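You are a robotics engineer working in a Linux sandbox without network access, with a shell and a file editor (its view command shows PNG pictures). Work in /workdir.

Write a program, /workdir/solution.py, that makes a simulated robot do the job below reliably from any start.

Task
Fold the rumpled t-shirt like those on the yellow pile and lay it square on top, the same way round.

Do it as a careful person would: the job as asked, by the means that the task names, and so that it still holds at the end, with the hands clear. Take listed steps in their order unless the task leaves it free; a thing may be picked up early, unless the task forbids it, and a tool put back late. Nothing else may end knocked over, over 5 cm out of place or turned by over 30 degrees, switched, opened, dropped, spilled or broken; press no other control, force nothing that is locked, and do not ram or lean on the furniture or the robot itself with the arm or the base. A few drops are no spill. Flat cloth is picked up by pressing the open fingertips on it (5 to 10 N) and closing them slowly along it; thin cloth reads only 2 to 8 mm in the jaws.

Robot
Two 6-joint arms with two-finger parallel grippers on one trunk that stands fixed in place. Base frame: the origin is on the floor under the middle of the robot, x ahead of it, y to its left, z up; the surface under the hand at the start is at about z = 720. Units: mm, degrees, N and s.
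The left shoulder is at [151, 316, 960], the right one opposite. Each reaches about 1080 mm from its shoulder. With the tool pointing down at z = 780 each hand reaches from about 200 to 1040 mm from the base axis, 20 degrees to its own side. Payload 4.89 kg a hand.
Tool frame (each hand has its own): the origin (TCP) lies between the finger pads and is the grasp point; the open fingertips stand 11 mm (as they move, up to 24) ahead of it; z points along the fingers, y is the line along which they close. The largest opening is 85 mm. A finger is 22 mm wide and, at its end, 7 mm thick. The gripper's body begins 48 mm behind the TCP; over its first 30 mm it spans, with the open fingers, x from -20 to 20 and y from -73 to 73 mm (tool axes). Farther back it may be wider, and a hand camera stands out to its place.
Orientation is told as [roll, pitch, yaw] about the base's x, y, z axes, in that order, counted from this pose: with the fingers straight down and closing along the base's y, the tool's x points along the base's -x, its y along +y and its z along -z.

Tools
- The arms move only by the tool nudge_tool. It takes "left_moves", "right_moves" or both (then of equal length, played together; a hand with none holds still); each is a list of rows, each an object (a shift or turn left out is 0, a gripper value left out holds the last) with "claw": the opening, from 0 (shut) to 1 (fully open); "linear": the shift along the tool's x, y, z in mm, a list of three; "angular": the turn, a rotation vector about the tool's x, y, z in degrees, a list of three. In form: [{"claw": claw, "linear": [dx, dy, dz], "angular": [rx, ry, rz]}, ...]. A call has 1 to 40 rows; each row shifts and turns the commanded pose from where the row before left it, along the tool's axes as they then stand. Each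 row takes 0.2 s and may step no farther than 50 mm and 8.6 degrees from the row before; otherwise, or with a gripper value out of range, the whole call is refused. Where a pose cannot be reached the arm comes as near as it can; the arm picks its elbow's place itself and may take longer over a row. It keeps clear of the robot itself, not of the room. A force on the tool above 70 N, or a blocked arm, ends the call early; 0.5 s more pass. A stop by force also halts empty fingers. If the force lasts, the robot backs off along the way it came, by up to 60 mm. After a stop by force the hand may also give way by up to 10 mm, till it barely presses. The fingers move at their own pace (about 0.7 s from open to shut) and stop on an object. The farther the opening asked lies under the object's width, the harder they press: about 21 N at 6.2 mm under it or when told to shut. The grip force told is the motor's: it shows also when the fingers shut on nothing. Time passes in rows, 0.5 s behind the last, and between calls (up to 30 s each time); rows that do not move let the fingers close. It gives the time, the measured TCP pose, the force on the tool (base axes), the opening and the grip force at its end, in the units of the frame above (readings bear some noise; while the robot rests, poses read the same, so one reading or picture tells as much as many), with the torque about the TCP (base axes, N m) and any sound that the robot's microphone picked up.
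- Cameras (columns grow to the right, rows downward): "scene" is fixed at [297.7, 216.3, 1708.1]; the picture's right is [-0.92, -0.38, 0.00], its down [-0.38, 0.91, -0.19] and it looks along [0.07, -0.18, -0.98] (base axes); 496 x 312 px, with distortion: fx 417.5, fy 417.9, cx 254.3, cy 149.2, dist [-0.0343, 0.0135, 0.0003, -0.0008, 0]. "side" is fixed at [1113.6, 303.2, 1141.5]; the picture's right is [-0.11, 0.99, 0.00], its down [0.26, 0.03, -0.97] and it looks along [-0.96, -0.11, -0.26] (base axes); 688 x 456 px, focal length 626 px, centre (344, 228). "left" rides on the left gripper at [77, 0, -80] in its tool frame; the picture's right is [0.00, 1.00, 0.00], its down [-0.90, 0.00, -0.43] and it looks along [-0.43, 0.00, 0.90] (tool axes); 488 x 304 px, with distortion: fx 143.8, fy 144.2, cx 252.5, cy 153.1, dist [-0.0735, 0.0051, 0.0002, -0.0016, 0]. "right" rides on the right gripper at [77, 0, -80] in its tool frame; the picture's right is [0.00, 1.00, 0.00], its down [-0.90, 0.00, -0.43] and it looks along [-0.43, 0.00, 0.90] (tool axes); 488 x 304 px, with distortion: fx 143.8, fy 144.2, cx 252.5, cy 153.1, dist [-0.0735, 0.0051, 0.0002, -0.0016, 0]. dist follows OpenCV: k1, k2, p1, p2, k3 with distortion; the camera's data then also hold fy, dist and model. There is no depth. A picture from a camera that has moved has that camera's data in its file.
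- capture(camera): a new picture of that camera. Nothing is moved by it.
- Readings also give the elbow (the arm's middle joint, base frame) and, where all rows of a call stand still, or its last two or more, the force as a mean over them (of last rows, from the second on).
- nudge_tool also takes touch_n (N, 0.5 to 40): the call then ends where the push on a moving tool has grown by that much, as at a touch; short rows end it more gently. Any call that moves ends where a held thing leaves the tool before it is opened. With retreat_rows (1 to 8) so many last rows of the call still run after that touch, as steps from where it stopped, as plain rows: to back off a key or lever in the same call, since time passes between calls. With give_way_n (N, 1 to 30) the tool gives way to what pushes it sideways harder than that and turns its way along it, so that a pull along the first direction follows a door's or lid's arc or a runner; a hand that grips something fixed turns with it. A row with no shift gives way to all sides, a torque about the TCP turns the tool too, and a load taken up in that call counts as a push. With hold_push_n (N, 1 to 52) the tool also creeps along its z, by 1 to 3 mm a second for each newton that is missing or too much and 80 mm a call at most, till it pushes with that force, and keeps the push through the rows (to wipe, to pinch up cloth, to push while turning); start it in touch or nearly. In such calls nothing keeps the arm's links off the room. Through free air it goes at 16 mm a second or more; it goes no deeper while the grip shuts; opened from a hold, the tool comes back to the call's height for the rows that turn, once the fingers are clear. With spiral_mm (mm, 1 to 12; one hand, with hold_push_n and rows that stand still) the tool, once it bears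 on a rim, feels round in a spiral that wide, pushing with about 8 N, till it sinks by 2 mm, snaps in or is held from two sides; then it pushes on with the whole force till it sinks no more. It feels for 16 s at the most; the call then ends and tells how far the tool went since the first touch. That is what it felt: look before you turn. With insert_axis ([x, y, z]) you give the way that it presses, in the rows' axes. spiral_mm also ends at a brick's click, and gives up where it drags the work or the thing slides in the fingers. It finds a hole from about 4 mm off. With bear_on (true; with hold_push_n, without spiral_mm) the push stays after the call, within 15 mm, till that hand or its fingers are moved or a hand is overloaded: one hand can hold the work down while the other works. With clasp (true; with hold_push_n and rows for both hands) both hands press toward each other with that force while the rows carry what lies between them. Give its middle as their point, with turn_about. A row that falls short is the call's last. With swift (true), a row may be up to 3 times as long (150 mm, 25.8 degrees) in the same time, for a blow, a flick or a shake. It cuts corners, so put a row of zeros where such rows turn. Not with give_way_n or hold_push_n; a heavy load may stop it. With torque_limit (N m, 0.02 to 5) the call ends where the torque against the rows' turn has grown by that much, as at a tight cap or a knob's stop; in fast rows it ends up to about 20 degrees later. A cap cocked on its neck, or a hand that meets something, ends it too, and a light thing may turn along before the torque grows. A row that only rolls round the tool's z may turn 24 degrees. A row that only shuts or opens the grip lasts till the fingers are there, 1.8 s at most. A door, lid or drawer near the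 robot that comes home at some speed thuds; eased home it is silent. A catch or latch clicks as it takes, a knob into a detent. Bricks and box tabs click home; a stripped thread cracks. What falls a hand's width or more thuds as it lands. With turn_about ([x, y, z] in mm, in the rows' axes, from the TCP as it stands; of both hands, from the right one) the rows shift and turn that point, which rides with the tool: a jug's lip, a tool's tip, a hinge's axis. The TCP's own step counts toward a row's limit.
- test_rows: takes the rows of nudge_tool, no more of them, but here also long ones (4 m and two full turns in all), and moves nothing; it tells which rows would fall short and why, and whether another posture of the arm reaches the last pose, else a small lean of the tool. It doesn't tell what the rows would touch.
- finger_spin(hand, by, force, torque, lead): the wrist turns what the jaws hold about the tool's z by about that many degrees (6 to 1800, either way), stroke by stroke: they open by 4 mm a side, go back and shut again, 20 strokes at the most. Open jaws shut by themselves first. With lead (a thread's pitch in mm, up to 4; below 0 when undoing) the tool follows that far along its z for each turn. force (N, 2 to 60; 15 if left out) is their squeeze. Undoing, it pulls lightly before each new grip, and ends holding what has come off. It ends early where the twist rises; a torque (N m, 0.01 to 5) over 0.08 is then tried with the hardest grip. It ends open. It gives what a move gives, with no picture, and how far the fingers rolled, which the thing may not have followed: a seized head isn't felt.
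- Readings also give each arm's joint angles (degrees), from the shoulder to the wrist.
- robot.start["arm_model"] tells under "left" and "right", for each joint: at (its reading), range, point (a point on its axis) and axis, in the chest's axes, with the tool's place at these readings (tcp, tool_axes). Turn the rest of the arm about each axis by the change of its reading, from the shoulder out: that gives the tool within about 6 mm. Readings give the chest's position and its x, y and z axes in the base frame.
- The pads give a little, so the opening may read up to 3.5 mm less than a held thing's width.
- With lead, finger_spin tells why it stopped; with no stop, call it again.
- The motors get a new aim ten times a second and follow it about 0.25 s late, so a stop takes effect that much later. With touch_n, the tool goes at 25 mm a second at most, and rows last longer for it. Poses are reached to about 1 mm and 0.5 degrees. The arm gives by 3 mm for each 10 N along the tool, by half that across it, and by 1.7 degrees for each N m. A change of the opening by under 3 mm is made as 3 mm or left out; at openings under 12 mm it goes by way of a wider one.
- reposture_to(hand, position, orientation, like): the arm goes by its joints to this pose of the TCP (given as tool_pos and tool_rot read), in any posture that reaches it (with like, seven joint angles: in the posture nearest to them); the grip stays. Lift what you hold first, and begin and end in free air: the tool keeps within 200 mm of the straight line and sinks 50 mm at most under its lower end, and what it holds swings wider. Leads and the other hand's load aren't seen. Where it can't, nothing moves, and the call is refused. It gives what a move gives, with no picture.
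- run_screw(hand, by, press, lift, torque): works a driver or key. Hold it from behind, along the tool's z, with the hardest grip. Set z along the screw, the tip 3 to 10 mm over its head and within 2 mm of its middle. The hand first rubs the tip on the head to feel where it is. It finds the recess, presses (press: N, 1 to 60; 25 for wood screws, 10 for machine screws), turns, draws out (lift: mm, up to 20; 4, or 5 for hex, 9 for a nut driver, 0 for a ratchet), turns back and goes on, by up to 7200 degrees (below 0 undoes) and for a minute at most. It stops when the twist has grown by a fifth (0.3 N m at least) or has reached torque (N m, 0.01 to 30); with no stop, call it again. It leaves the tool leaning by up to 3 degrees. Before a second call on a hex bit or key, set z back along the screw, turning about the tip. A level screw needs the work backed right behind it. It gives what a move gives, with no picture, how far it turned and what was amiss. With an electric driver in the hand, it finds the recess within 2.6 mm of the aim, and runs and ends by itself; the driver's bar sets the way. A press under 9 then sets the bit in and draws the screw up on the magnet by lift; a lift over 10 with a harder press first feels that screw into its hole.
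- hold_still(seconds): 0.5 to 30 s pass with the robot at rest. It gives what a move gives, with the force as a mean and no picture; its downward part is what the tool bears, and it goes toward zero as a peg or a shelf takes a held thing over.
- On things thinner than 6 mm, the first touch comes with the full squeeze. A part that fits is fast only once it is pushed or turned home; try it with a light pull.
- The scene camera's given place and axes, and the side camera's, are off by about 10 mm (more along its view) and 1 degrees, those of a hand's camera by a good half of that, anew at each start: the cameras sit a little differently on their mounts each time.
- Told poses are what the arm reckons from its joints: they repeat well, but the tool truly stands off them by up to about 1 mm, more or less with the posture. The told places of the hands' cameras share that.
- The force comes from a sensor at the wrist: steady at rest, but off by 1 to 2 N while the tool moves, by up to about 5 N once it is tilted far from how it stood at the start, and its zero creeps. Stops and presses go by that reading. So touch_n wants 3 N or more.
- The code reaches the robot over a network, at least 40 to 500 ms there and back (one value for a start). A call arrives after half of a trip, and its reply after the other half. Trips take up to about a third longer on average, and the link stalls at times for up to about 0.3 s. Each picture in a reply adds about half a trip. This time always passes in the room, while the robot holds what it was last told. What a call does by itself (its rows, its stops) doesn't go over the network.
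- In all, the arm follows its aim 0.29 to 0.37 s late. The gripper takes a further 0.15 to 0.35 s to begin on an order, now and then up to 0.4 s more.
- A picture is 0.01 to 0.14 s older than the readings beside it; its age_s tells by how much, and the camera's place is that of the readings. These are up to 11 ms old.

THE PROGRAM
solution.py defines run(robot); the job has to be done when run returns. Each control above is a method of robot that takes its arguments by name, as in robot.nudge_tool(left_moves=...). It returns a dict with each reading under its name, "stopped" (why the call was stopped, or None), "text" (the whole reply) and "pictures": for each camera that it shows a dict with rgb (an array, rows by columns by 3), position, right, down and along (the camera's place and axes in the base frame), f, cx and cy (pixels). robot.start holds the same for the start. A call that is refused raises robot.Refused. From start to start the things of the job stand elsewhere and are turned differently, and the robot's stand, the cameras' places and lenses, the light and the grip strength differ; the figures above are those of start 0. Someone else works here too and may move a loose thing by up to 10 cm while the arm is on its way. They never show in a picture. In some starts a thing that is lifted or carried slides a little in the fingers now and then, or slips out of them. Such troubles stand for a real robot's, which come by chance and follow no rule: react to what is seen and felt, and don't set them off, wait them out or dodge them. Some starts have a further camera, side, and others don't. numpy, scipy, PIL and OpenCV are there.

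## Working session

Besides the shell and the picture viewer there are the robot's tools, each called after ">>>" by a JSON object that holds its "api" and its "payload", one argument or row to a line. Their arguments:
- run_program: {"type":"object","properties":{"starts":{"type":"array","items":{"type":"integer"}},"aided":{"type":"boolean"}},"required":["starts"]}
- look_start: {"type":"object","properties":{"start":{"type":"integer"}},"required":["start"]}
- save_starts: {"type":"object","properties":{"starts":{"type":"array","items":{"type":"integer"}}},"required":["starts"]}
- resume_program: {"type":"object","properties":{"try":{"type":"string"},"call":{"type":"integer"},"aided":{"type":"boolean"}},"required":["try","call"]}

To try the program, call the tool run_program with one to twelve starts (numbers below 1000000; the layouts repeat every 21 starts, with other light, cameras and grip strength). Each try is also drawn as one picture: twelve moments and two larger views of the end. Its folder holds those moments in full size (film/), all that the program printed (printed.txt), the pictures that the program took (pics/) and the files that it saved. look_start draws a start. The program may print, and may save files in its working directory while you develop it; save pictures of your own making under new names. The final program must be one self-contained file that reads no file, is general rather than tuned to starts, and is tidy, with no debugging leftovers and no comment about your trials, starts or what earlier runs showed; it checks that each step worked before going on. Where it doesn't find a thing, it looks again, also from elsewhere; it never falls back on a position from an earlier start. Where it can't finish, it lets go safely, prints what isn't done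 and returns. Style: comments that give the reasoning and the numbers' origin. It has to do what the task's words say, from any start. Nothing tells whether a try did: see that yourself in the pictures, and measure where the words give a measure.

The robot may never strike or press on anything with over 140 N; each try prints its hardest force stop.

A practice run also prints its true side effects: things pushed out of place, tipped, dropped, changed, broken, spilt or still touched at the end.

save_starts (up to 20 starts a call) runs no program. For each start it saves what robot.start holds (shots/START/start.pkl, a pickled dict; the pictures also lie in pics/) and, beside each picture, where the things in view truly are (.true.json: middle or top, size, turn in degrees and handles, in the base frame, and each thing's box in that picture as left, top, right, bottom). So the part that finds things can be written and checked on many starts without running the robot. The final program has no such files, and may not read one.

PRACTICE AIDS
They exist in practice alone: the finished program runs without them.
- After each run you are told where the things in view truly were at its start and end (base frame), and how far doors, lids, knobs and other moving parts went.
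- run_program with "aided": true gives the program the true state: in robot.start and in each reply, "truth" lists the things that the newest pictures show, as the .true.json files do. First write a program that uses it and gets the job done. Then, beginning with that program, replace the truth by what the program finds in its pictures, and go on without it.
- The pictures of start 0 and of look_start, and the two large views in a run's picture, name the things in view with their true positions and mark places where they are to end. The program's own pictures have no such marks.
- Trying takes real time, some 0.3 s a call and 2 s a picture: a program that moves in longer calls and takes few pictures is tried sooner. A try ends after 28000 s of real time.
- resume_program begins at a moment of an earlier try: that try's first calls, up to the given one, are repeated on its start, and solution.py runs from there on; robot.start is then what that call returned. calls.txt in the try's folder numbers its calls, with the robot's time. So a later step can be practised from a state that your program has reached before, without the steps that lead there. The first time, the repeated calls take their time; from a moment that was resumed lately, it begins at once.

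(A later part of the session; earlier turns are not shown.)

```bash
cd /workdir; cut -c1-250 runs/026_start257/log.txt; cut -c1-220 runs/026_start262/log.txt
```

```text
layout 5
room 27.583435892088772 lean 0.0
#1 pinch.travel.move[10] t=2.8 w=1  l:[380,440,1084][0,0,0] o85.3 F[0,0,0] r:[293,-214,848][0,0,34] o43.9 F[0,0,0]
#2 _try.pinch.move[3] t=4.2 w=2  r:[294,-215,749][0,0,34] o43.9 F[0,-2,0]
#3 near_test._try.pinch[8] t=7.1 w=3 stopped in row 7 (right hand): the force on the tool passed  r:[295,-215,744][0,0,34] o9.2 F[0,0,0]
#4 release.let_go.move[3] t=8.9 w=4  r:[295,-215,815][0,0,34] o44.5 F[0,-1,0]
  <pinch> SETBACK stopped in row 7 (right hand): the force on the tool passed its limit at 70 N (the readings are from after the stop); the commanded pose is now the measured one
FAILED stopped in row 7 (right hand): the force on the tool passed its limit at 70 N (the readings are from after the stop); the commanded pose is now the measured one
room 27.583435892088772 lean 0.0
#5 pinch.travel.move[2] t=10.2 w=5  l:[380,440,1084][0,0,0] o85.3 F[0,0,0] r:[294,-215,848][0,0,34] o44.5 F[0,-1,0]
#6 _try.pinch.move[3] t=11.6 w=6  r:[294,-214,748][0,0,34] o44.5 F[0,0,0]
#7 near_test._try.pinch[8] t=14.2 w=7 stopped in row 6 (right hand): the force on the tool passed  r:[294,-214,744][0,0,34] o15.3 F[0,0,0]
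#8 release.let_go.move[3] t=15.9 w=8  r:[293,-215,814][0,0,34] o43.9 F[0,0,0]
  <pinch> SETBACK stopped in row 6 (right hand): the force on the tool passed its limit at 70 N (the readings are from after the stop); the commanded pose is now the measured one
FAILED stopped in row 6 (right hand): the force on the tool passed its limit at 70 N (the readings are from after the stop); the commanded pose is now the measured one
room 27.027867113187483 lean 0.0
#9 pinch.travel.move[6] t=17.9 w=9  l:[380,440,1084][0,0,0] o85.3 F[0,-1,0] r:[281,-200,848][0,0,0] o43.9 F[0,-1,0]
#10 _try.pinch.move[3] t=19.3 w=10  r:[279,-200,748][0,0,0] o43.9 F[0,-1,0]
#11 near_test._try.pinch[8] t=22.7 w=12 stopped in row 8 (right hand): the force on the tool passed  r:[278,-200,744][0,0,0] o7.1 F[4,1,0]
#12 release.let_go.move[3] t=25.5 w=13  r:[278,-199,814][0,0,0] o43.9 F[0,0,0]
  <pinch> SETBACK stopped in row 8 (right hand): the force on the tool passed its limit at 70 N (the readings are from after the stop); the commanded pose is now the measured one
FAILED stopped in row 8 (right hand): the force on the tool passed its limit at 70 N (the readings are from after the stop); the commanded pose is now the measured one
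room 29.57400878428365 lean 0.0
#13 pinch.travel.move[6] t=27.5 w=14  l:[380,441,1084][0,0,0] o85.3 F[0,-1,0] r:[311,-230,848][0,0,-40] o43.9 F[0,0,0]
#14 _try.pinch.move[3] t=29.0 w=15  r:[309,-230,748][0,0,-40] o43.9 F[0,-1,0]
#15 near_test._try.pinch[8] t=32.1 w=16 stopped in row 8 (right hand): the force on the tool passed  r:[310,-230,744][0,0,-40] o0.0 F[0,0,0]
#16 release.let_go.move[3] t=34.0 w=17  r:[309,-230,814][0,0,-40] o44.9 F[-1,-1,-1]
  <pinch> SETBACK stopped in row 8 (right hand): the force on the tool passed its limit at 70 N (the readings are from after the stop); the commanded pose is now the measured one
FAILED stopped in row 8 (right hand): the force on the tool passed its limit at 70 N (the readings are from after the stop); the commanded pose is now the measured one
room 60.58717690423339 lean 0.0
#17 pinch.travel.move[11] t=37.0 w=19  l:[380,440,1084][0,0,0] o85.3 F[0,-1,0] r:[330,-199,848][0,0,34] o44.9 F[0,-1,0]
#18 _try.pinch.move[3] t=38.5 w=19  r:[329,-200,748][0,0,34] o44.9 F[0,-1,0]
#19 near_test._try.pinch[8] t=40.9 w=21 stopped in row 7 (right hand): the force on the tool passed  r:[329,-200,745][0,0,34] o2.0 F[1,0,3]
#20 release.let_go.move[3] t=41.6 w=21 stopped in row 1 (right hand): the force on the tool passed  r:[329,-200,744][0,0,34] o43.9 F[0,-1,1]
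  <move> SETBACK stopped in row 1 (right hand): the force on the tool passed its limit at 70 N (the readings are from after the stop); the commanded pose is now the measured one
  <pinch> SETBACK stopped in row 1 (right hand): the force on the tool passed its limit at 70 N (the readings are from after the stop); the commanded pose is now the measured one
FAILED stopped in row 1 (right hand): the force on the tool passed its limit at 70 N (the readings are from after the stop); the commanded pose is now the measured one
room 60.58717690423339 lean 0.0
#21 pinch.travel.move[11] t=44.7 w=22  l:[380,440,1084][0,0,0] o85.3 F[1,0,0] r:[280,-150,848][0,0,90] o43.9 F[0,-1,-1]
#22 _try.pinch.move[3] t=46.1 w=23  r:[280,-150,748][0,0,90] o43.9 F[0,-1,0]
#23 near_test._try.pinch[8] t=49.4 w=25 stopped in row 8 (right hand): the force on the tool passed  r:[280,-150,744][0,0,90] o0.0 F[0,0,0]
#24 release.let_go.move[3] t=51.6 w=26  r:[280,-151,814][0,0,90] o43.9 F[0,-1,0]
  <pinch> SETBACK stopped in row 8 (right hand): the force on the tool passed its limit at 70 N (the readings are from after the stop); the commanded pose is now the measured one
FAILED stopped in row 8 (right hand): the force on the tool passed its limit at 70 N (the readings are from after the stop); the commanded pose is now the measured one
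room 27.507850039319067 lean 12.000000000000018
#25 pinch.travel.move[5] t=53.5 w=27  l:[380,440,1084][0,0,0] o85.3 F[0,0,0] r:[271,-278,848][1,2,60] o43.9 F[0,-1,0]
#26 _try.pinch.move[3] t=54.9 w=28  r:[273,-278,748][5,11,61] o43.9 F[0,-2,0]
#27 near_test._try.pinch[8] t=58.8 w=30  r:[274,-278,746][5,10,60] o0.0 F[1,0,7]
#28 release.let_go.move[3] t=61.7 w=31  r:[274,-279,814][4,8,60] o44.5 F[-1,-1,0]
  <pinch> SETBACK a pinch took no cloth
FAILED a pinch took no cloth
layout 10
CASE right 278 802 195
#1 _try.travel.move[14] t=3.7 w=2  l:[792,0,924][0,0,0] o24.5 F[-1,0,-1] r:[278,0,924][0,0,0] o24.5 F[0,1,0]
#2 cross_test._try.move[4] t=5.6 w=3  l:[804,0,754][0,0,0] o24.5 F[0,0,0] r:[277,0,755][0,0,0] o24.5 F[1,1,0]
#3 cross_test._try.move[5] t=8.0 w=4  l:[801,196,751][0,0,0] o24.5 F[0,0,-1] r:[278,195,750][0,0,0] o24.5 F[0,0,0]
margin 33.03824292099492
#4 release.let_go.move[6] t=10.4 w=5  l:[802,224,821][0,0,0] o24.5 F[0,0,-1] r:[303,181,821][0,0,0] o24.5 F[0,0,0]
margin 30.77973963420763
#5 _try.travel.move[17] t=12.0 w=6  l:[802,225,890][0,0,0] o24.5 F[1,0,-1] r:[318,158,878][0,0,0] o24.5 F[0,1,0]
    !! ['right hand out of reach, approached as far as the arm can: row 2 (row 2: the arm would meet the other arm; short by 13.0 mm and 0.0 degrees)']
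  <move> SETBACK out of reach
#6 travel.back_off.move[2] t=13.6 w=7  l:[802,225,940][0,0,0] o24.5 F[1,0,-1] r:[292,114,928][0,0,0] o24.5 F[1,1,0]
#7 _try.travel.move[13] t=17.3 w=9  l:[612,60,1138][0,10,0] o85.3 F[1,0,0] r:[379,-440,1085][0,0,0] o85.0 F[0,1,0]
CASE right 300 830 150
#8 _try.travel.move[11] t=20.6 w=11  l:[819,0,923][0,0,0] o23.8 F[0,-1,0] r:[301,-2,921][-1,0,0] o24.5 F[0,0,0]
#9 cross_test._try.move[4] t=22.6 w=11  l:[830,0,754][0,0,0] o23.8 F[1,0,0] r:[300,1,754][0,0,0] o24.5 F[0,1,0]
#10 cross_test._try.move[4] t=25.4 w=13  l:[830,149,751][0,0,0] o23.8 F[0,0,0] r:[300,150,752][0,0,0] o24.5 F[0,0,0]
margin 48.578163443637806
#11 release.let_go.move[6] t=28.7 w=14  l:[830,181,821][0,0,0] o23.8 F[1,0,0] r:[347,180,816][0,0,0] o24.5 F[-1,1,0]
    !! ['right hand out of reach, approached as far as the arm can: row 6 (row 6: the arm would meet the other arm; short by 5.0 mm and 0.0 degrees)']
  <move> SETBACK out of reach
FAILED out of reach
margin 31.31074700970308
#12 _try.travel.move[18] t=30.0 w=15  l:[821,196,855][0,0,0] o23.8 F[0,0,-1] r:[350,180,822][0,0,0] o24.5 F[0,1,0]
    !! ['right hand out of reach, approached as far as the arm can: row 1 (row 1: the arm would meet the other arm; short by 33.0 mm and 0.0 degrees)']
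  <move> SETBACK out of reach
#13 travel.back_off.move[2] t=31.6 w=16  l:[821,196,905][0,0,0] o23.8 F[0,0,-1] r:[375,137,872][0,0,0] o24.5 F[0,1,0]
#14 _try.travel.move[16] t=33.0 w=17  l:[821,195,914][0,0,0] o23.8 F[0,-1,-1] r:[375,137,894][0,0,0] o24.5 F[0,1,0]
    !! ['right hand out of reach, approached as far as the arm can: row 1 (row 1: the arm would meet the other arm; short by 4.0 mm and 0.0 degrees)']
  <move> SETBACK out of reach
FAILED out of reach
CASE left 330 760 -170
#15 _try.travel.move[33] t=34.4 w=17  l:[821,195,924][0,0,0] o23.8 F[0,0,-2] r:[375,137,894][0,0,0] o24.5 F[0,1,0]
    !! ['right hand out of reach, approached as far as the arm can: row 1 (row 1: the arm would meet the other arm; short by 30.0 mm and 0.0 degrees)']
  <move> SETBACK out of reach
#16 travel.back_off.move[2] t=36.0 w=18  l:[821,195,974][0,0,0] o23.8 F[0,0,-1] r:[425,136,943][0,0,0] o24.5 F[-1,1,0]
#17 _try.travel.move[20] t=41.2 w=21  l:[330,0,922][0,0,0] o23.8 F[0,0,0] r:[750,0,925][0,0,0] o24.5 F[0,1,0]
#18 cross_test._try.move[4] t=43.1 w=22  l:[330,0,754][0,0,0] o23.0 F[0,0,-1] r:[760,0,754][0,0,0] o24.5 F[0,1,0]
#19 cross_test._try.move[4] t=45.2 w=23  l:[331,-170,752][0,0,0] o23.0 F[0,0,0] r:[759,-170,751][0,0,0] o24.5 F[0,1,0]
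margin 85.18380582731095
#20 release.let_go.move[6] t=47.6 w=26  l:[330,-200,821][0,0,0] o23.8 F[-1,0,0] r:[761,-200,820][0,0,0] o24.5 F[0,1,0]
margin 52.48204326899753
#21 _try.travel.move[18] t=52.3 w=28  l:[380,440,1085][0,0,0] o85.3 F[0,-1,-1] r:[612,-60,1138][0,10,0] o85.3 F[1,1,0]
CASE left 290 800 -190
#22 _try.travel.move[11] t=55.7 w=30  l:[290,1,923][0,0,0] o23.8 F[0,0,0] r:[789,2,924][0,0,0] o24.1 F[0,0,0]
#23 cross_test._try.move[4] t=57.6 w=31  l:[291,0,754][0,0,0] o23.8 F[0,0,0] r:[801,-1,754][0,0,0] o24.1 F[0,1,0]
#24 cross_test._try.move[5] t=60.7 w=32  l:[290,-191,751][0,0,0] o23.8 F[0,0,0] r:[801,-188,751][0,0,0] o24.1 F[-1,1,0]
margin 41.41939862965705
#25 release.let_go.move[6] t=63.9 w=35  l:[340,-220,821][0,0,0] o23.8 F[-1,1,0] r:[800,-222,821][0,0,0] o24.1 F[0,1,0]
margin 31.337109024883745
#26 _try.travel.move[19] t=68.9 w=39  l:[379,438,1085][0,0,0] o85.0 F[1,-1,0] r:[612,-60,1138][0,10,0] o85.3 F[0,1,0]
CASE right 362 718 -20
#27 _try.travel.move[13] t=73.5 w=41  l:[709,2,922][0,0,0] o24.1 F[0,0,-1] r:[362,0,924][0,0,0] o23.8 F[1,0,0]
#28 cross_test._try.move[4] t=76.3 w=43  l:[717,0,754][0,0,0] o24.1 F[0,0,0] r:[362,-1,754][0,0,0] o23.8 F[0,1,0]
#29 cross_test._try.move[1] t=77.7 w=44  l:[718,-20,751][0,0,0] o24.1 F[0,0,0] r:[362,-20,751][0,0,0] o23.8 F[0,1,0]
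margin 172.10484645411606
#30 release.let_go.move[6] t=80.0 w=45  l:[718,10,820][0,0,0] o24.1 F[0,0,-1] r:[362,10,821][0,0,0] o23.8 F[0,2,0]
margin 149.43585803343385
#31 _try.travel.move[14] t=83.9 w=47  l:[612,59,1139][0,10,0] o85.0 F[1,0,-1] r:[380,-439,1084][0,0,0] o85.3 F[0,1,0]
CASE left 470 825 -130
#32 _try.travel.move[15] t=89.0 w=49  l:[469,1,925][0,1,0] o23.8 F[0,0,0] r:[816,-3,922][0,0,0] o24.1 F[0,1,0]
#33 cross_test._try.move[4] t=91.9 w=51  l:[470,0,753][0,0,0] o23.8 F[0,0,0] r:[826,0,753][0,0,0] o24.1 F[0,1,0]
#34 cross_test._try.move[3] t=93.8 w=51  l:[469,-130,751][0,0,0] o23.8 F[0,0,-1] r:[825,-130,751][0,0,0] o24.1 F[0,1,0]
margin 119.38767362987406
#35 release.let_go.move[6] t=96.1 w=53  l:[470,-160,821][0,0,0] o23.8 F[0,0,-1] r:[825,-160,821][0,0,0] o24.1 F[0,1,-1]
margin 94.56546793505291
#36 _try.travel.move[17] t=100.8 w=55  l:[378,439,1086][0,0,0] o85.3 F[0,0,0] r:[613,-61,1139][0,10,0] o85.3 F[0,1,0]
```

```bash
cd /workdir && wc -l src/*.py && cat build.sh && cat dev/var.py && cat src/a_head.py src/b_arm.py
```

```text
   86 src/a_head.py
  370 src/b_arm.py
  475 src/c_eye.py
  663 src/d_job.py
 1594 total
#!/bin/bash
cd /workdir
if [ "$1" = final ]; then cat src/a_head.py src/b_arm.py src/c_eye.py src/d_job.py > solution.py
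else cat src/a_head.py src/b_arm.py src/c_eye.py src/d_job.py dev/var.py dev/wrap.py dev/states.py dev/resume.py dev/exp.py > solution.py; fi
python3 -c "import ast;ast.parse(open('solution.py').read())" && wc -l solution.py
DEV_LIMIT=950
SCAN=True
FRESH=lambda j,s:(near_test if s.shirt()["centre"][0]>440 else cross_test)(j,s)
REDO=()
"""Fold a rumpled t-shirt like those on the pile and lay it square on top.

Lengths are in mm and angles in degrees, in the robot's base frame.
"""
import itertools
from collections import namedtuple
from contextlib import suppress

import cv2
import numpy as np
from scipy import ndimage
from scipy.optimize import least_squares
from scipy.spatial.transform import Rotation

HANDS = ("left", "right")
SIDE = {"left": 1, "right": -1}
OTHER = {"left": "right", "right": "left"}
TABLE_Z = 720.0            # given; every pinch feels for the true height itself
CLOTH_Z = TABLE_Z + 2      # the outline of two flat layers

# The shirt lying flat, as measured in top views. They serve to recognise it;
# the folds themselves are laid out from what is measured of it and of the pile.
BODY_WIDTH = 345
BODY_LENGTH = 480
SLEEVE_SPAN = 515
SLEEVE_TO_HEM = 370
DIAGONAL = 575             # from a hem corner to the opposite sleeve's tip
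FLAT_AREA = 180000


class Setback(Exception):
    """A step did not work; the shirt has to be put down and looked at anew."""


class Miss(Setback):
    """A pinch failed; the shirt still lies as it did."""


class Lost(Setback):
    """No loose shirt lies on the table."""


# ---------------------------------------------------------------- geometry

def vec(*values):
    return np.array(values, float)


def unit(v):
    return v / np.linalg.norm(v)


def bearing(v):
    return float(np.degrees(np.arctan2(v[1], v[0])))


def toward(angle):
    return vec(np.cos(np.radians(angle)), np.sin(np.radians(angle)))


def leftward(v):
    return vec(-v[1], v[0])


def wrap(angle):
    return (angle + 180) % 360 - 180


def at_height(xy, z):
    return vec(xy[0], xy[1], z)


class Frame:
    """Axes on the table: u runs towards a shirt's collar, v to the left of u."""

    def __init__(self, origin, angle):
        self.origin, self.angle = np.array(origin, float), angle
        self.u = toward(angle)
        self.v = leftward(self.u)

    def point(self, u, v):
        return self.origin + u * self.u + v * self.v

    def local(self, points):
        return (points - self.origin) @ np.array([self.u, self.v]).T


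# ---------------------------------------------------------------- the arms

FINGER_TIP = 24            # shut fingertips stand this far ahead of the TCP
TOOL_DOWN = np.diag([-1.0, 1.0, -1.0])
SAFE_MARGIN = 28           # the robot keeps its arms some 25 mm farther apart than Arm's radii do
OUT_OF_REACH = "out of reach"

# A hand's waypoint: where the fingertips are, the yaw (0: closing along y, camera
# towards the robot), the lean as a rotation vector about level axes, the opening
# (None keeps it) and the least number of rows to get there.
Way = namedtuple("Way", "tip yaw lean claw rows", defaults=((0.0, 0.0), None, 1))


def lean_to(direction, angle):
    """The lean that swings the fingertips towards a level direction."""
    return -leftward(direction) * angle


def leant_until(axes, direction, is_enough):
    """A tool's axes with the fingertips swung towards a direction till its z passes a test."""
    leant = axes
    for angle in range(2, 72, 2):
        if is_enough(leant[:, 2]):
            break
        leant = Rotation.from_rotvec(at_height(lean_to(direction, angle), 0), degrees=True).as_matrix() @ axes
    return leant


def cross(a, b):
    return vec(a[1] * b[2] - a[2] * b[1], a[2] * b[0] - a[0] * b[2], a[0] * b[1] - a[1] * b[0])


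def segment_gaps(a, b):
    """Least distances between all segments of a and all of b (each n x 2 x 3)."""
    p, d1 = a[:, None, 0], (a[:, 1] - a[:, 0])[:, None]
    q, d2 = b[None, :, 0], (b[:, 1] - b[:, 0])[None]
    r = p - q
    aa, ee, bb = (d1 * d1).sum(-1), (d2 * d2).sum(-1), (d1 * d2).sum(-1)
    cc, ff = (d1 * r).sum(-1), (d2 * r).sum(-1)
    s = np.clip((bb * ff - cc * ee) / np.maximum(aa * ee - bb * bb, 1e-6), 0, 1)
    t = np.clip((bb * s + ff) / ee, 0, 1)
    s = np.clip((bb * t - cc) / aa, 0, 1)
    return np.linalg.norm(r + s[..., None] * d1 - t[..., None] * d2, axis=-1)


class Arm:
    """Closed-form posture of one arm (elbow up), to choose grips that both arms can make."""

    # Link lengths, from the joint points in robot.start["arm_model"].
    UPPER, FORE, OFFSET, WRIST, HAND = 425.0, 392.0, 134.0, 100.0, 242.0 + FINGER_TIP
    # Radii of the links listed in links(), judged from pictures of the arms.
    RADII = vec(62, 58, 46, 44, 44, 42, 22, 26)

    def __init__(self, start, hand):
        self.side = SIDE[hand]
        self.base = vec(*start["arm_model"][hand]["point"][0]) + start["chest position"]
        self.fence = np.inf    # how far out to its side the forearm may go while the hand is at the table

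    def heading(self, point):
        """Direction of the arm's plane when its last wrist joint is over this point."""
        d = point[:2] - self.base[:2]
        return bearing(d) + self.side * np.degrees(np.arcsin(min(1, self.OFFSET / np.linalg.norm(d))))

    def wrist(self, tip, axis):
        """The last wrist joint, the one before it, and the normal of the arm's plane."""
        outer = tip - self.HAND * axis
        normal = at_height(-self.side * leftward(toward(self.heading(outer))), 0)
        return outer, outer - self.WRIST * self.side * unit(cross(normal, axis)), normal

    def slack(self, tip, axis):
        """How far the arm is from being fully stretched."""
        _, inner, normal = self.wrist(tip, axis)
        return self.UPPER + self.FORE - np.linalg.norm(inner - self.OFFSET * normal - self.base)

    def room(self, tip, axis):
        """How far the wrist is from being too near the shoulder, which the robot refuses at 197 mm."""
        outer, inner, _ = self.wrist(tip, axis)
        return min(np.linalg.norm(inner - self.base) - 200, np.linalg.norm((outer - self.base)[:2]) - 170)

    def is_fenced_in(self, tip, axis):
        """Whether the forearm's end stays inside the fence, which gives way as the hand rises."""
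        _, inner, normal = self.wrist(tip, axis)
        return self.side * (inner - self.OFFSET * normal)[1] < self.fence + max(0, tip[2] - TABLE_Z - 40)

    def orientation(self, way):
        """The tool's axes at a waypoint. Where an upright tool would not do, it leans as little as it must."""
        axes = (Rotation.from_rotvec(at_height(way.lean, 0), degrees=True)
                * Rotation.from_euler("z", way.yaw, degrees=True)).as_matrix() @ TOOL_DOWN
        # At the fence it leans mostly about the line of closing, which keeps both fingertips level.
        facing = toward(way.yaw)
        axes = leant_until(axes, self.side * unit(facing * facing[1] + (0, 0.25)),
                           lambda z: self.is_fenced_in(way.tip, z))
        outward = way.tip[:2] - self.base[:2]
        # A nearly straight elbow is slow, so leave more slack up in the air.
        wanted = np.interp(way.tip[2], [800, 900], [6, 22])
        return leant_until(axes, unit(outward) * (1 if np.linalg.norm(outward) > 450 else -1),
                           lambda z: self.slack(way.tip, z) >= wanted and self.room(way.tip, z) >= 25)

    def links(self, way):
        """The links as segments, and the least margin to any limit of this arm."""
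        axes = self.orientation(way)
        x, y, z = axes.T
        outer, inner, normal = self.wrist(way.tip, z)
        end = inner - self.OFFSET * normal
        chord = end - self.base
        length = np.linalg.norm(chord)
        along = (length ** 2 + self.UPPER ** 2 - self.FORE ** 2) / (2 * length)
        rise = np.sqrt(max(self.UPPER ** 2 - along ** 2, 0))
        elbow = self.base + unit(chord) * along + self.side * cross(normal, unit(chord)) * rise
        shift = self.OFFSET * normal
        tcp = way.tip - FINGER_TIP * z
        segments = np.array([
            (self.base, self.base + shift), (self.base + shift, elbow + shift), (elbow, end),
            (end, inner), (inner, outer), (outer, tcp - 75 * z),
            (tcp - 45 * z - 45 * y, tcp - 45 * z + 45 * y), (tcp - 110 * z, tcp - 85 * z + 80 * x)])
        # The last joint ends at 175 degrees either way; the yaw tells which turn it is on.
        reference = unit(outer - inner)
        spin = np.degrees(np.arctan2(cross(-x, reference) @ z, -x @ reference))
        upright = way.yaw - self.heading(outer)
        spin = upright + wrap(spin - upright)
        return segments, min(3 * (170 - abs(spin)), 2 * self.room(way.tip, z), 10 * self.slack(way.tip, z))


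def blend(a, b, t):
    return Way(a.tip + (b.tip - a.tip) * t, a.yaw + (b.yaw - a.yaw) * t,
               vec(*a.lean) + (vec(*b.lean) - a.lean) * t, b.claw)


class Hands:
    """Moves both hands along waypoints and keeps the newest readings."""

    def __init__(self, robot):
        self.robot, self.state = robot, robot.start
        self.arms = {h: Arm(robot.start, h) for h in HANDS}
        self.held = set()
        self.bumps = 0         # calls that ended against something
        self.at = {}
        for h in HANDS:
            self.adopt(h)

    def axes(self, h):
        return Rotation.from_euler("xyz", self.state[h + "_tool_rot"], degrees=True).as_matrix() @ TOOL_DOWN

    def tip(self, h):
        return self.state[h + "_tool_pos"] + FINGER_TIP * self.axes(h)[:, 2]

    def adopt(self, h):
        """Take the measured place and yaw as the hand's waypoint, as after a stop."""
        axes, heading = self.axes(h), self.arms[h].heading(self.tip(h))
        upright = Rotation.align_vectors([[0, 0, -1]], [axes[:, 2]])[0].apply(axes[:, 0])
        self.at[h] = Way(self.tip(h), heading + wrap(bearing(-upright) - heading))

    def margin(self, tracks, spacing=120):
        """Least margin to joint limits and between the arms; a hand with no track stays."""
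        count = max(map(len, tracks.values()))
        full = {h: list(tracks.get(h, [self.at[h]])) for h in HANDS}
        for track in full.values():
            track += track[-1:] * (count - len(track))
        least = np.inf
        for i in range(count):
            legs = {h: (full[h][max(i - 1, 0)], full[h][i]) for h in HANDS}
            steps = 1 + int(max(max(np.linalg.norm(b.tip - a.tip), 2 * abs(b.yaw - a.yaw))
                                for a, b in legs.values()) / spacing)
            for step in range(1, steps + 1):
                (one, m1), (two, m2) = (self.arms[h].links(blend(*legs[h], step / steps)) for h in HANDS)
                gaps = segment_gaps(one, two) - Arm.RADII[:, None] - Arm.RADII[None]
                least = min(least, m1, m2, gaps.min())
        return least

    def rows(self, tracks, step):
        """Cut waypoints into rows; the hands reach their waypoints together."""
        rows = {h: [] for h in tracks}
        now = {h: (self.at[h]._replace(tip=self.tip(h)), self.axes(h)) for h in tracks}
        for i in range(max(map(len, tracks.values()))):
            goals = {h: track[min(i, len(track) - 1)] for h, track in tracks.items()}
            count = 1
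            for h, goal in goals.items():
                way, axes = now[h]
                turn = Rotation.from_matrix(axes.T @ self.arms[h].orientation(goal)).magnitude()
                count = max(count, goal.rows, np.ceil(np.linalg.norm(goal.tip - way.tip) / step),
                            np.ceil(max(np.degrees(turn), abs(goal.yaw - way.yaw)) / 8))
            for h, goal in goals.items():
                way, axes = now[h]
                for j in range(1, int(count) + 1):
                    aim = self.arms[h].orientation(blend(way, goal, j / count))
                    turn = Rotation.from_matrix(axes.T @ aim).as_rotvec(degrees=True)
                    turn *= min(1, 8.5 / max(np.linalg.norm(turn), 1e-9))
                    turned = axes @ Rotation.from_rotvec(turn, degrees=True).as_matrix()
                    shift = (goal.tip - way.tip) / count - FINGER_TIP * (turned[:, 2] - axes[:, 2])
                    row = {"linear": (axes.T @ shift).tolist(), "angular": turn.tolist()}
                    if goal.claw is not None:
                        row["claw"] = float(goal.claw)
                    rows[h].append(row)
                    axes = turned
                now[h] = goal, axes
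        return rows

    def send(self, rows, **options):
        """Gives what went wrong, if anything did."""
        try:
            self.state = self.robot.nudge_tool(**{h + "_moves": r for h, r in rows.items()}, **options)
        except self.robot.Refused as refusal:
            return str(refusal)
        self.bumps += any(sign in (self.state["stopped"] or "") for sign in ("blocked", "passed its limit"))
        return self.state["stopped"] or (OUT_OF_REACH if OUT_OF_REACH in self.state["text"] else None)

    def move(self, tracks, step=45, first_row=None, **options):
        """Play the tracks. Any stop but an asked-for touch, or an emptied hand, is a setback."""
        rows = {h: [first_row] * bool(first_row) + r for h, r in self.rows(tracks, step).items()}
        total, trouble = len(next(iter(rows.values()))), None
        for first in range(0, total, 40):
            trouble = self.send({h: r[first:first + 40] for h, r in rows.items()}, **options)
            if trouble:
                break
        if trouble and not ("touch_n" in options and "as much as was asked" in trouble):
            for h in tracks:
                self.adopt(h)
            raise Setback(trouble)
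        for h, track in tracks.items():
            self.at[h] = track[-1]._replace(tip=self.tip(h) if trouble else track[-1].tip, claw=None, rows=1)
        if not all(map(self.has_cloth, self.held)):
            raise Setback("the cloth has left a hand")
        return bool(trouble)

    def has_cloth(self, h):
        # One layer reads 0.8 mm, empty jaws 0.
        return self.state[h + "_opening"] > 0.5

    def shifted(self, h, xy=(0, 0), z=0, **changes):
        return self.at[h]._replace(tip=self.at[h].tip + at_height(xy, z), **changes)

    def eased(self, ways, wanted):
        """The hands' waypoints, shifted aside if the arms need that for the wanted margin."""
        def margin(choice):
            return min(self.margin({h: [way] for h, way in choice.items()}), wanted)

        if margin(ways) >= wanted:
            return ways
        shifts = [vec(0, 0, 0)] + [at_height(50 * toward(angle), 0) for angle in range(0, 360, 60)]
        return max(({h: way._replace(tip=way.tip + shift) for (h, way), shift in zip(ways.items(), picked)}
                    for picked in itertools.product(shifts, repeat=len(ways))), key=margin)

    def parked(self, h):
        """High on the hand's own side, out of the other arm's way and view."""
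        return Way(vec(380, SIDE[h] * min(440, self.arms[h].fence - 40), 1060), 0.0, claw=1.0)

    def route(self, goals):
        """Tracks to the goals on which the arms clear each other and the pile."""
        moving = list(goals)
        raised = {h: self.shifted(h, z=max(0, min(900, goals[h].tip[2]) - self.at[h].tip[2])) for h in moving}
        rise = any(raised[h].tip[2] > self.at[h].tip[2] + 20 for h in moving)
        if rise:
            raised = self.eased(raised, SAFE_MARGIN + 16)
        routes = [{h: [goals[h]] for h in moving}]
        for first in moving if len(moving) == 2 else []:
            second = OTHER[first]
            routes.append({first: [goals[first]] * 2, second: [raised[second], goals[second]]})
            routes.append({first: [raised[first], goals[first], goals[first]],
                           second: [self.parked(second), self.parked(second), goals[second]]})
        routes.append({h: [self.parked(h), goals[h]] for h in moving})
        best, best_margin = None, -np.inf
        ends = min(self.margin({h: [goals[h]] for h in moving}), self.margin({h: [raised[h]] for h in moving}))
        for route in routes:
            margin = self.margin({h: [raised[h]] + route[h] for h in moving}, spacing=60)
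            if margin > best_margin:
                best, best_margin = route, margin
            if margin >= min(SAFE_MARGIN + 10, ends - 2):
                break
        return {h: [raised[h]] * rise + best[h] for h in moving}

    def travel(self, goals):
        """Take empty hands to their goals. If the robot finds the arms too close, make room and go on."""
        try:
            self.move(self.route(goals))
        except Setback as trouble:
            if self.held or str(trouble) != OUT_OF_REACH:
                raise
            self.back_off()
            self.move(self.route(goals))

    def assign(self, choices):
        """Of several sets of strokes, the best set with a hand for each stroke, and its margin.

        A stroke is a list of waypoints that begins with a pinch. Half a turn of the
        tool gives the same pinch, which keeps the cameras and the last joints clear.
        """
        best, best_score, best_margin = None, -np.inf, -np.inf
        ample = SAFE_MARGIN + 20
        for rank, strokes in enumerate(choices):
            for hands in itertools.permutations(HANDS, len(strokes)):
                options = [self.turnings(h, stroke) for h, stroke in zip(hands, strokes)]
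                for picked in itertools.product(*options):
                    cost = 3 * rank + sum(c for _, c in picked)
                    if ample - cost <= best_score:
                        continue
                    tracks = {h: [self.at[h] if h in self.held else self.parked(h)] for h in HANDS}
                    tracks.update({h: track for h, (track, _) in zip(hands, picked)})
                    margin = self.margin(tracks)
                    score = min(margin, ample) - cost
                    if score > best_score:
                        best, best_score, best_margin = {h: tracks[h] for h in hands}, score, margin
        return best, best_margin

    def turnings(self, h, stroke):
        """The stroke in each half turn that the last joint allows, with a cost for awkwardness."""
        arm, found = self.arms[h], []
        spins = np.array([way.yaw - arm.heading(way.tip) for way in stroke])
        # A pinch needs both fingertips on the cloth, so the tool should not have to lean for it.
        lean = np.degrees(np.arccos(min(1, -arm.orientation(stroke[0]._replace(lean=(0, 0)))[2, 2])))
        for offset in range(-360, 361, 180):
            if h not in self.held and abs(spins + offset).max() < 168:
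                cost = 1.5 * lean + 0.03 * abs(spins[0] + offset) + 0.01 * np.linalg.norm(stroke[0].tip - arm.base)
                found.append(([way._replace(yaw=way.yaw + offset) for way in stroke], cost))
        return found

    def pinch(self, spots, width):
        """Press the part-open fingertips on the cloth at each hand's waypoint and shut them slowly."""
        claw = width / 85
        idle = {h: self.parked(h) for h in HANDS if h not in self.held}
        self.travel(idle | {h: way._replace(tip=way.tip + vec(0, 0, 100), claw=claw) for h, way in spots.items()})
        self.move({h: [way] for h, way in spots.items()})
        # Steps of about 7 mm; 7 N is the middle of the push that picks up flat cloth.
        rows = [{}] * 2 + [{"claw": float(c)} for c in np.linspace(claw, 0, round(width / 7) + 1)[1:]]
        trouble = self.send({h: rows for h in spots}, hold_push_n=7)
        for h in spots:
            self.at[h] = self.at[h]._replace(tip=self.tip(h))
        if trouble or not all(map(self.has_cloth, spots)):
            self.release(spots, width=width)
            raise Miss(trouble or "a pinch took no cloth")
        self.held |= set(spots)

    def let_go(self, tracks, width=24):
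        """Open, in a row of its own so that the fingers are there in time, and play the tracks."""
        self.held -= set(tracks)
        self.move(tracks, first_row={"claw": width / 85})

    def release(self, hands, onward=(0, 0), width=24, rise=70):
        """Open and rise. Going onward first, the trailing finger brushes the pinched edge flat."""
        risen = self.eased({h: self.shifted(h, onward, rise) for h in hands}, SAFE_MARGIN)
        self.let_go({h: [self.shifted(h, onward, rows=3)] * any(onward) + [risen[h]] for h in hands}, width)

    def back_off(self):
        """Lift the hands a little, each in the direction that leaves the arms most room."""
        ways = self.eased({h: self.shifted(h, z=50) for h in HANDS}, 2 * SAFE_MARGIN)
        self.move({h: [way] for h, way in ways.items()})

    def spaced(self, span):
        """Waypoints that put the hands this far apart about their present middle."""
        gap = self.at["left"].tip - self.at["right"].tip
        shift = unit(gap) * (span - np.linalg.norm(gap)) / 2
        return {h: [self.at[h]._replace(tip=self.at[h].tip + SIDE[h] * shift)] for h in HANDS}

    def span(self):
        return np.linalg.norm(self.tip("left") - self.tip("right"))

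    def tauten(self, limit):
        """Part the hands up to a limit, ease off if the cloth pulls, and give the span reached.

        3 N is the least that the wrist feels; a pinch slips at about 15 N.
        """
        pulled = self.move(self.spaced(limit), touch_n=3)
        span = self.span()
        if pulled:
            self.move(self.spaced(span - 12))
        return span

    def capture(self, camera):
        return self.robot.capture(camera=camera)["pictures"][camera]
```

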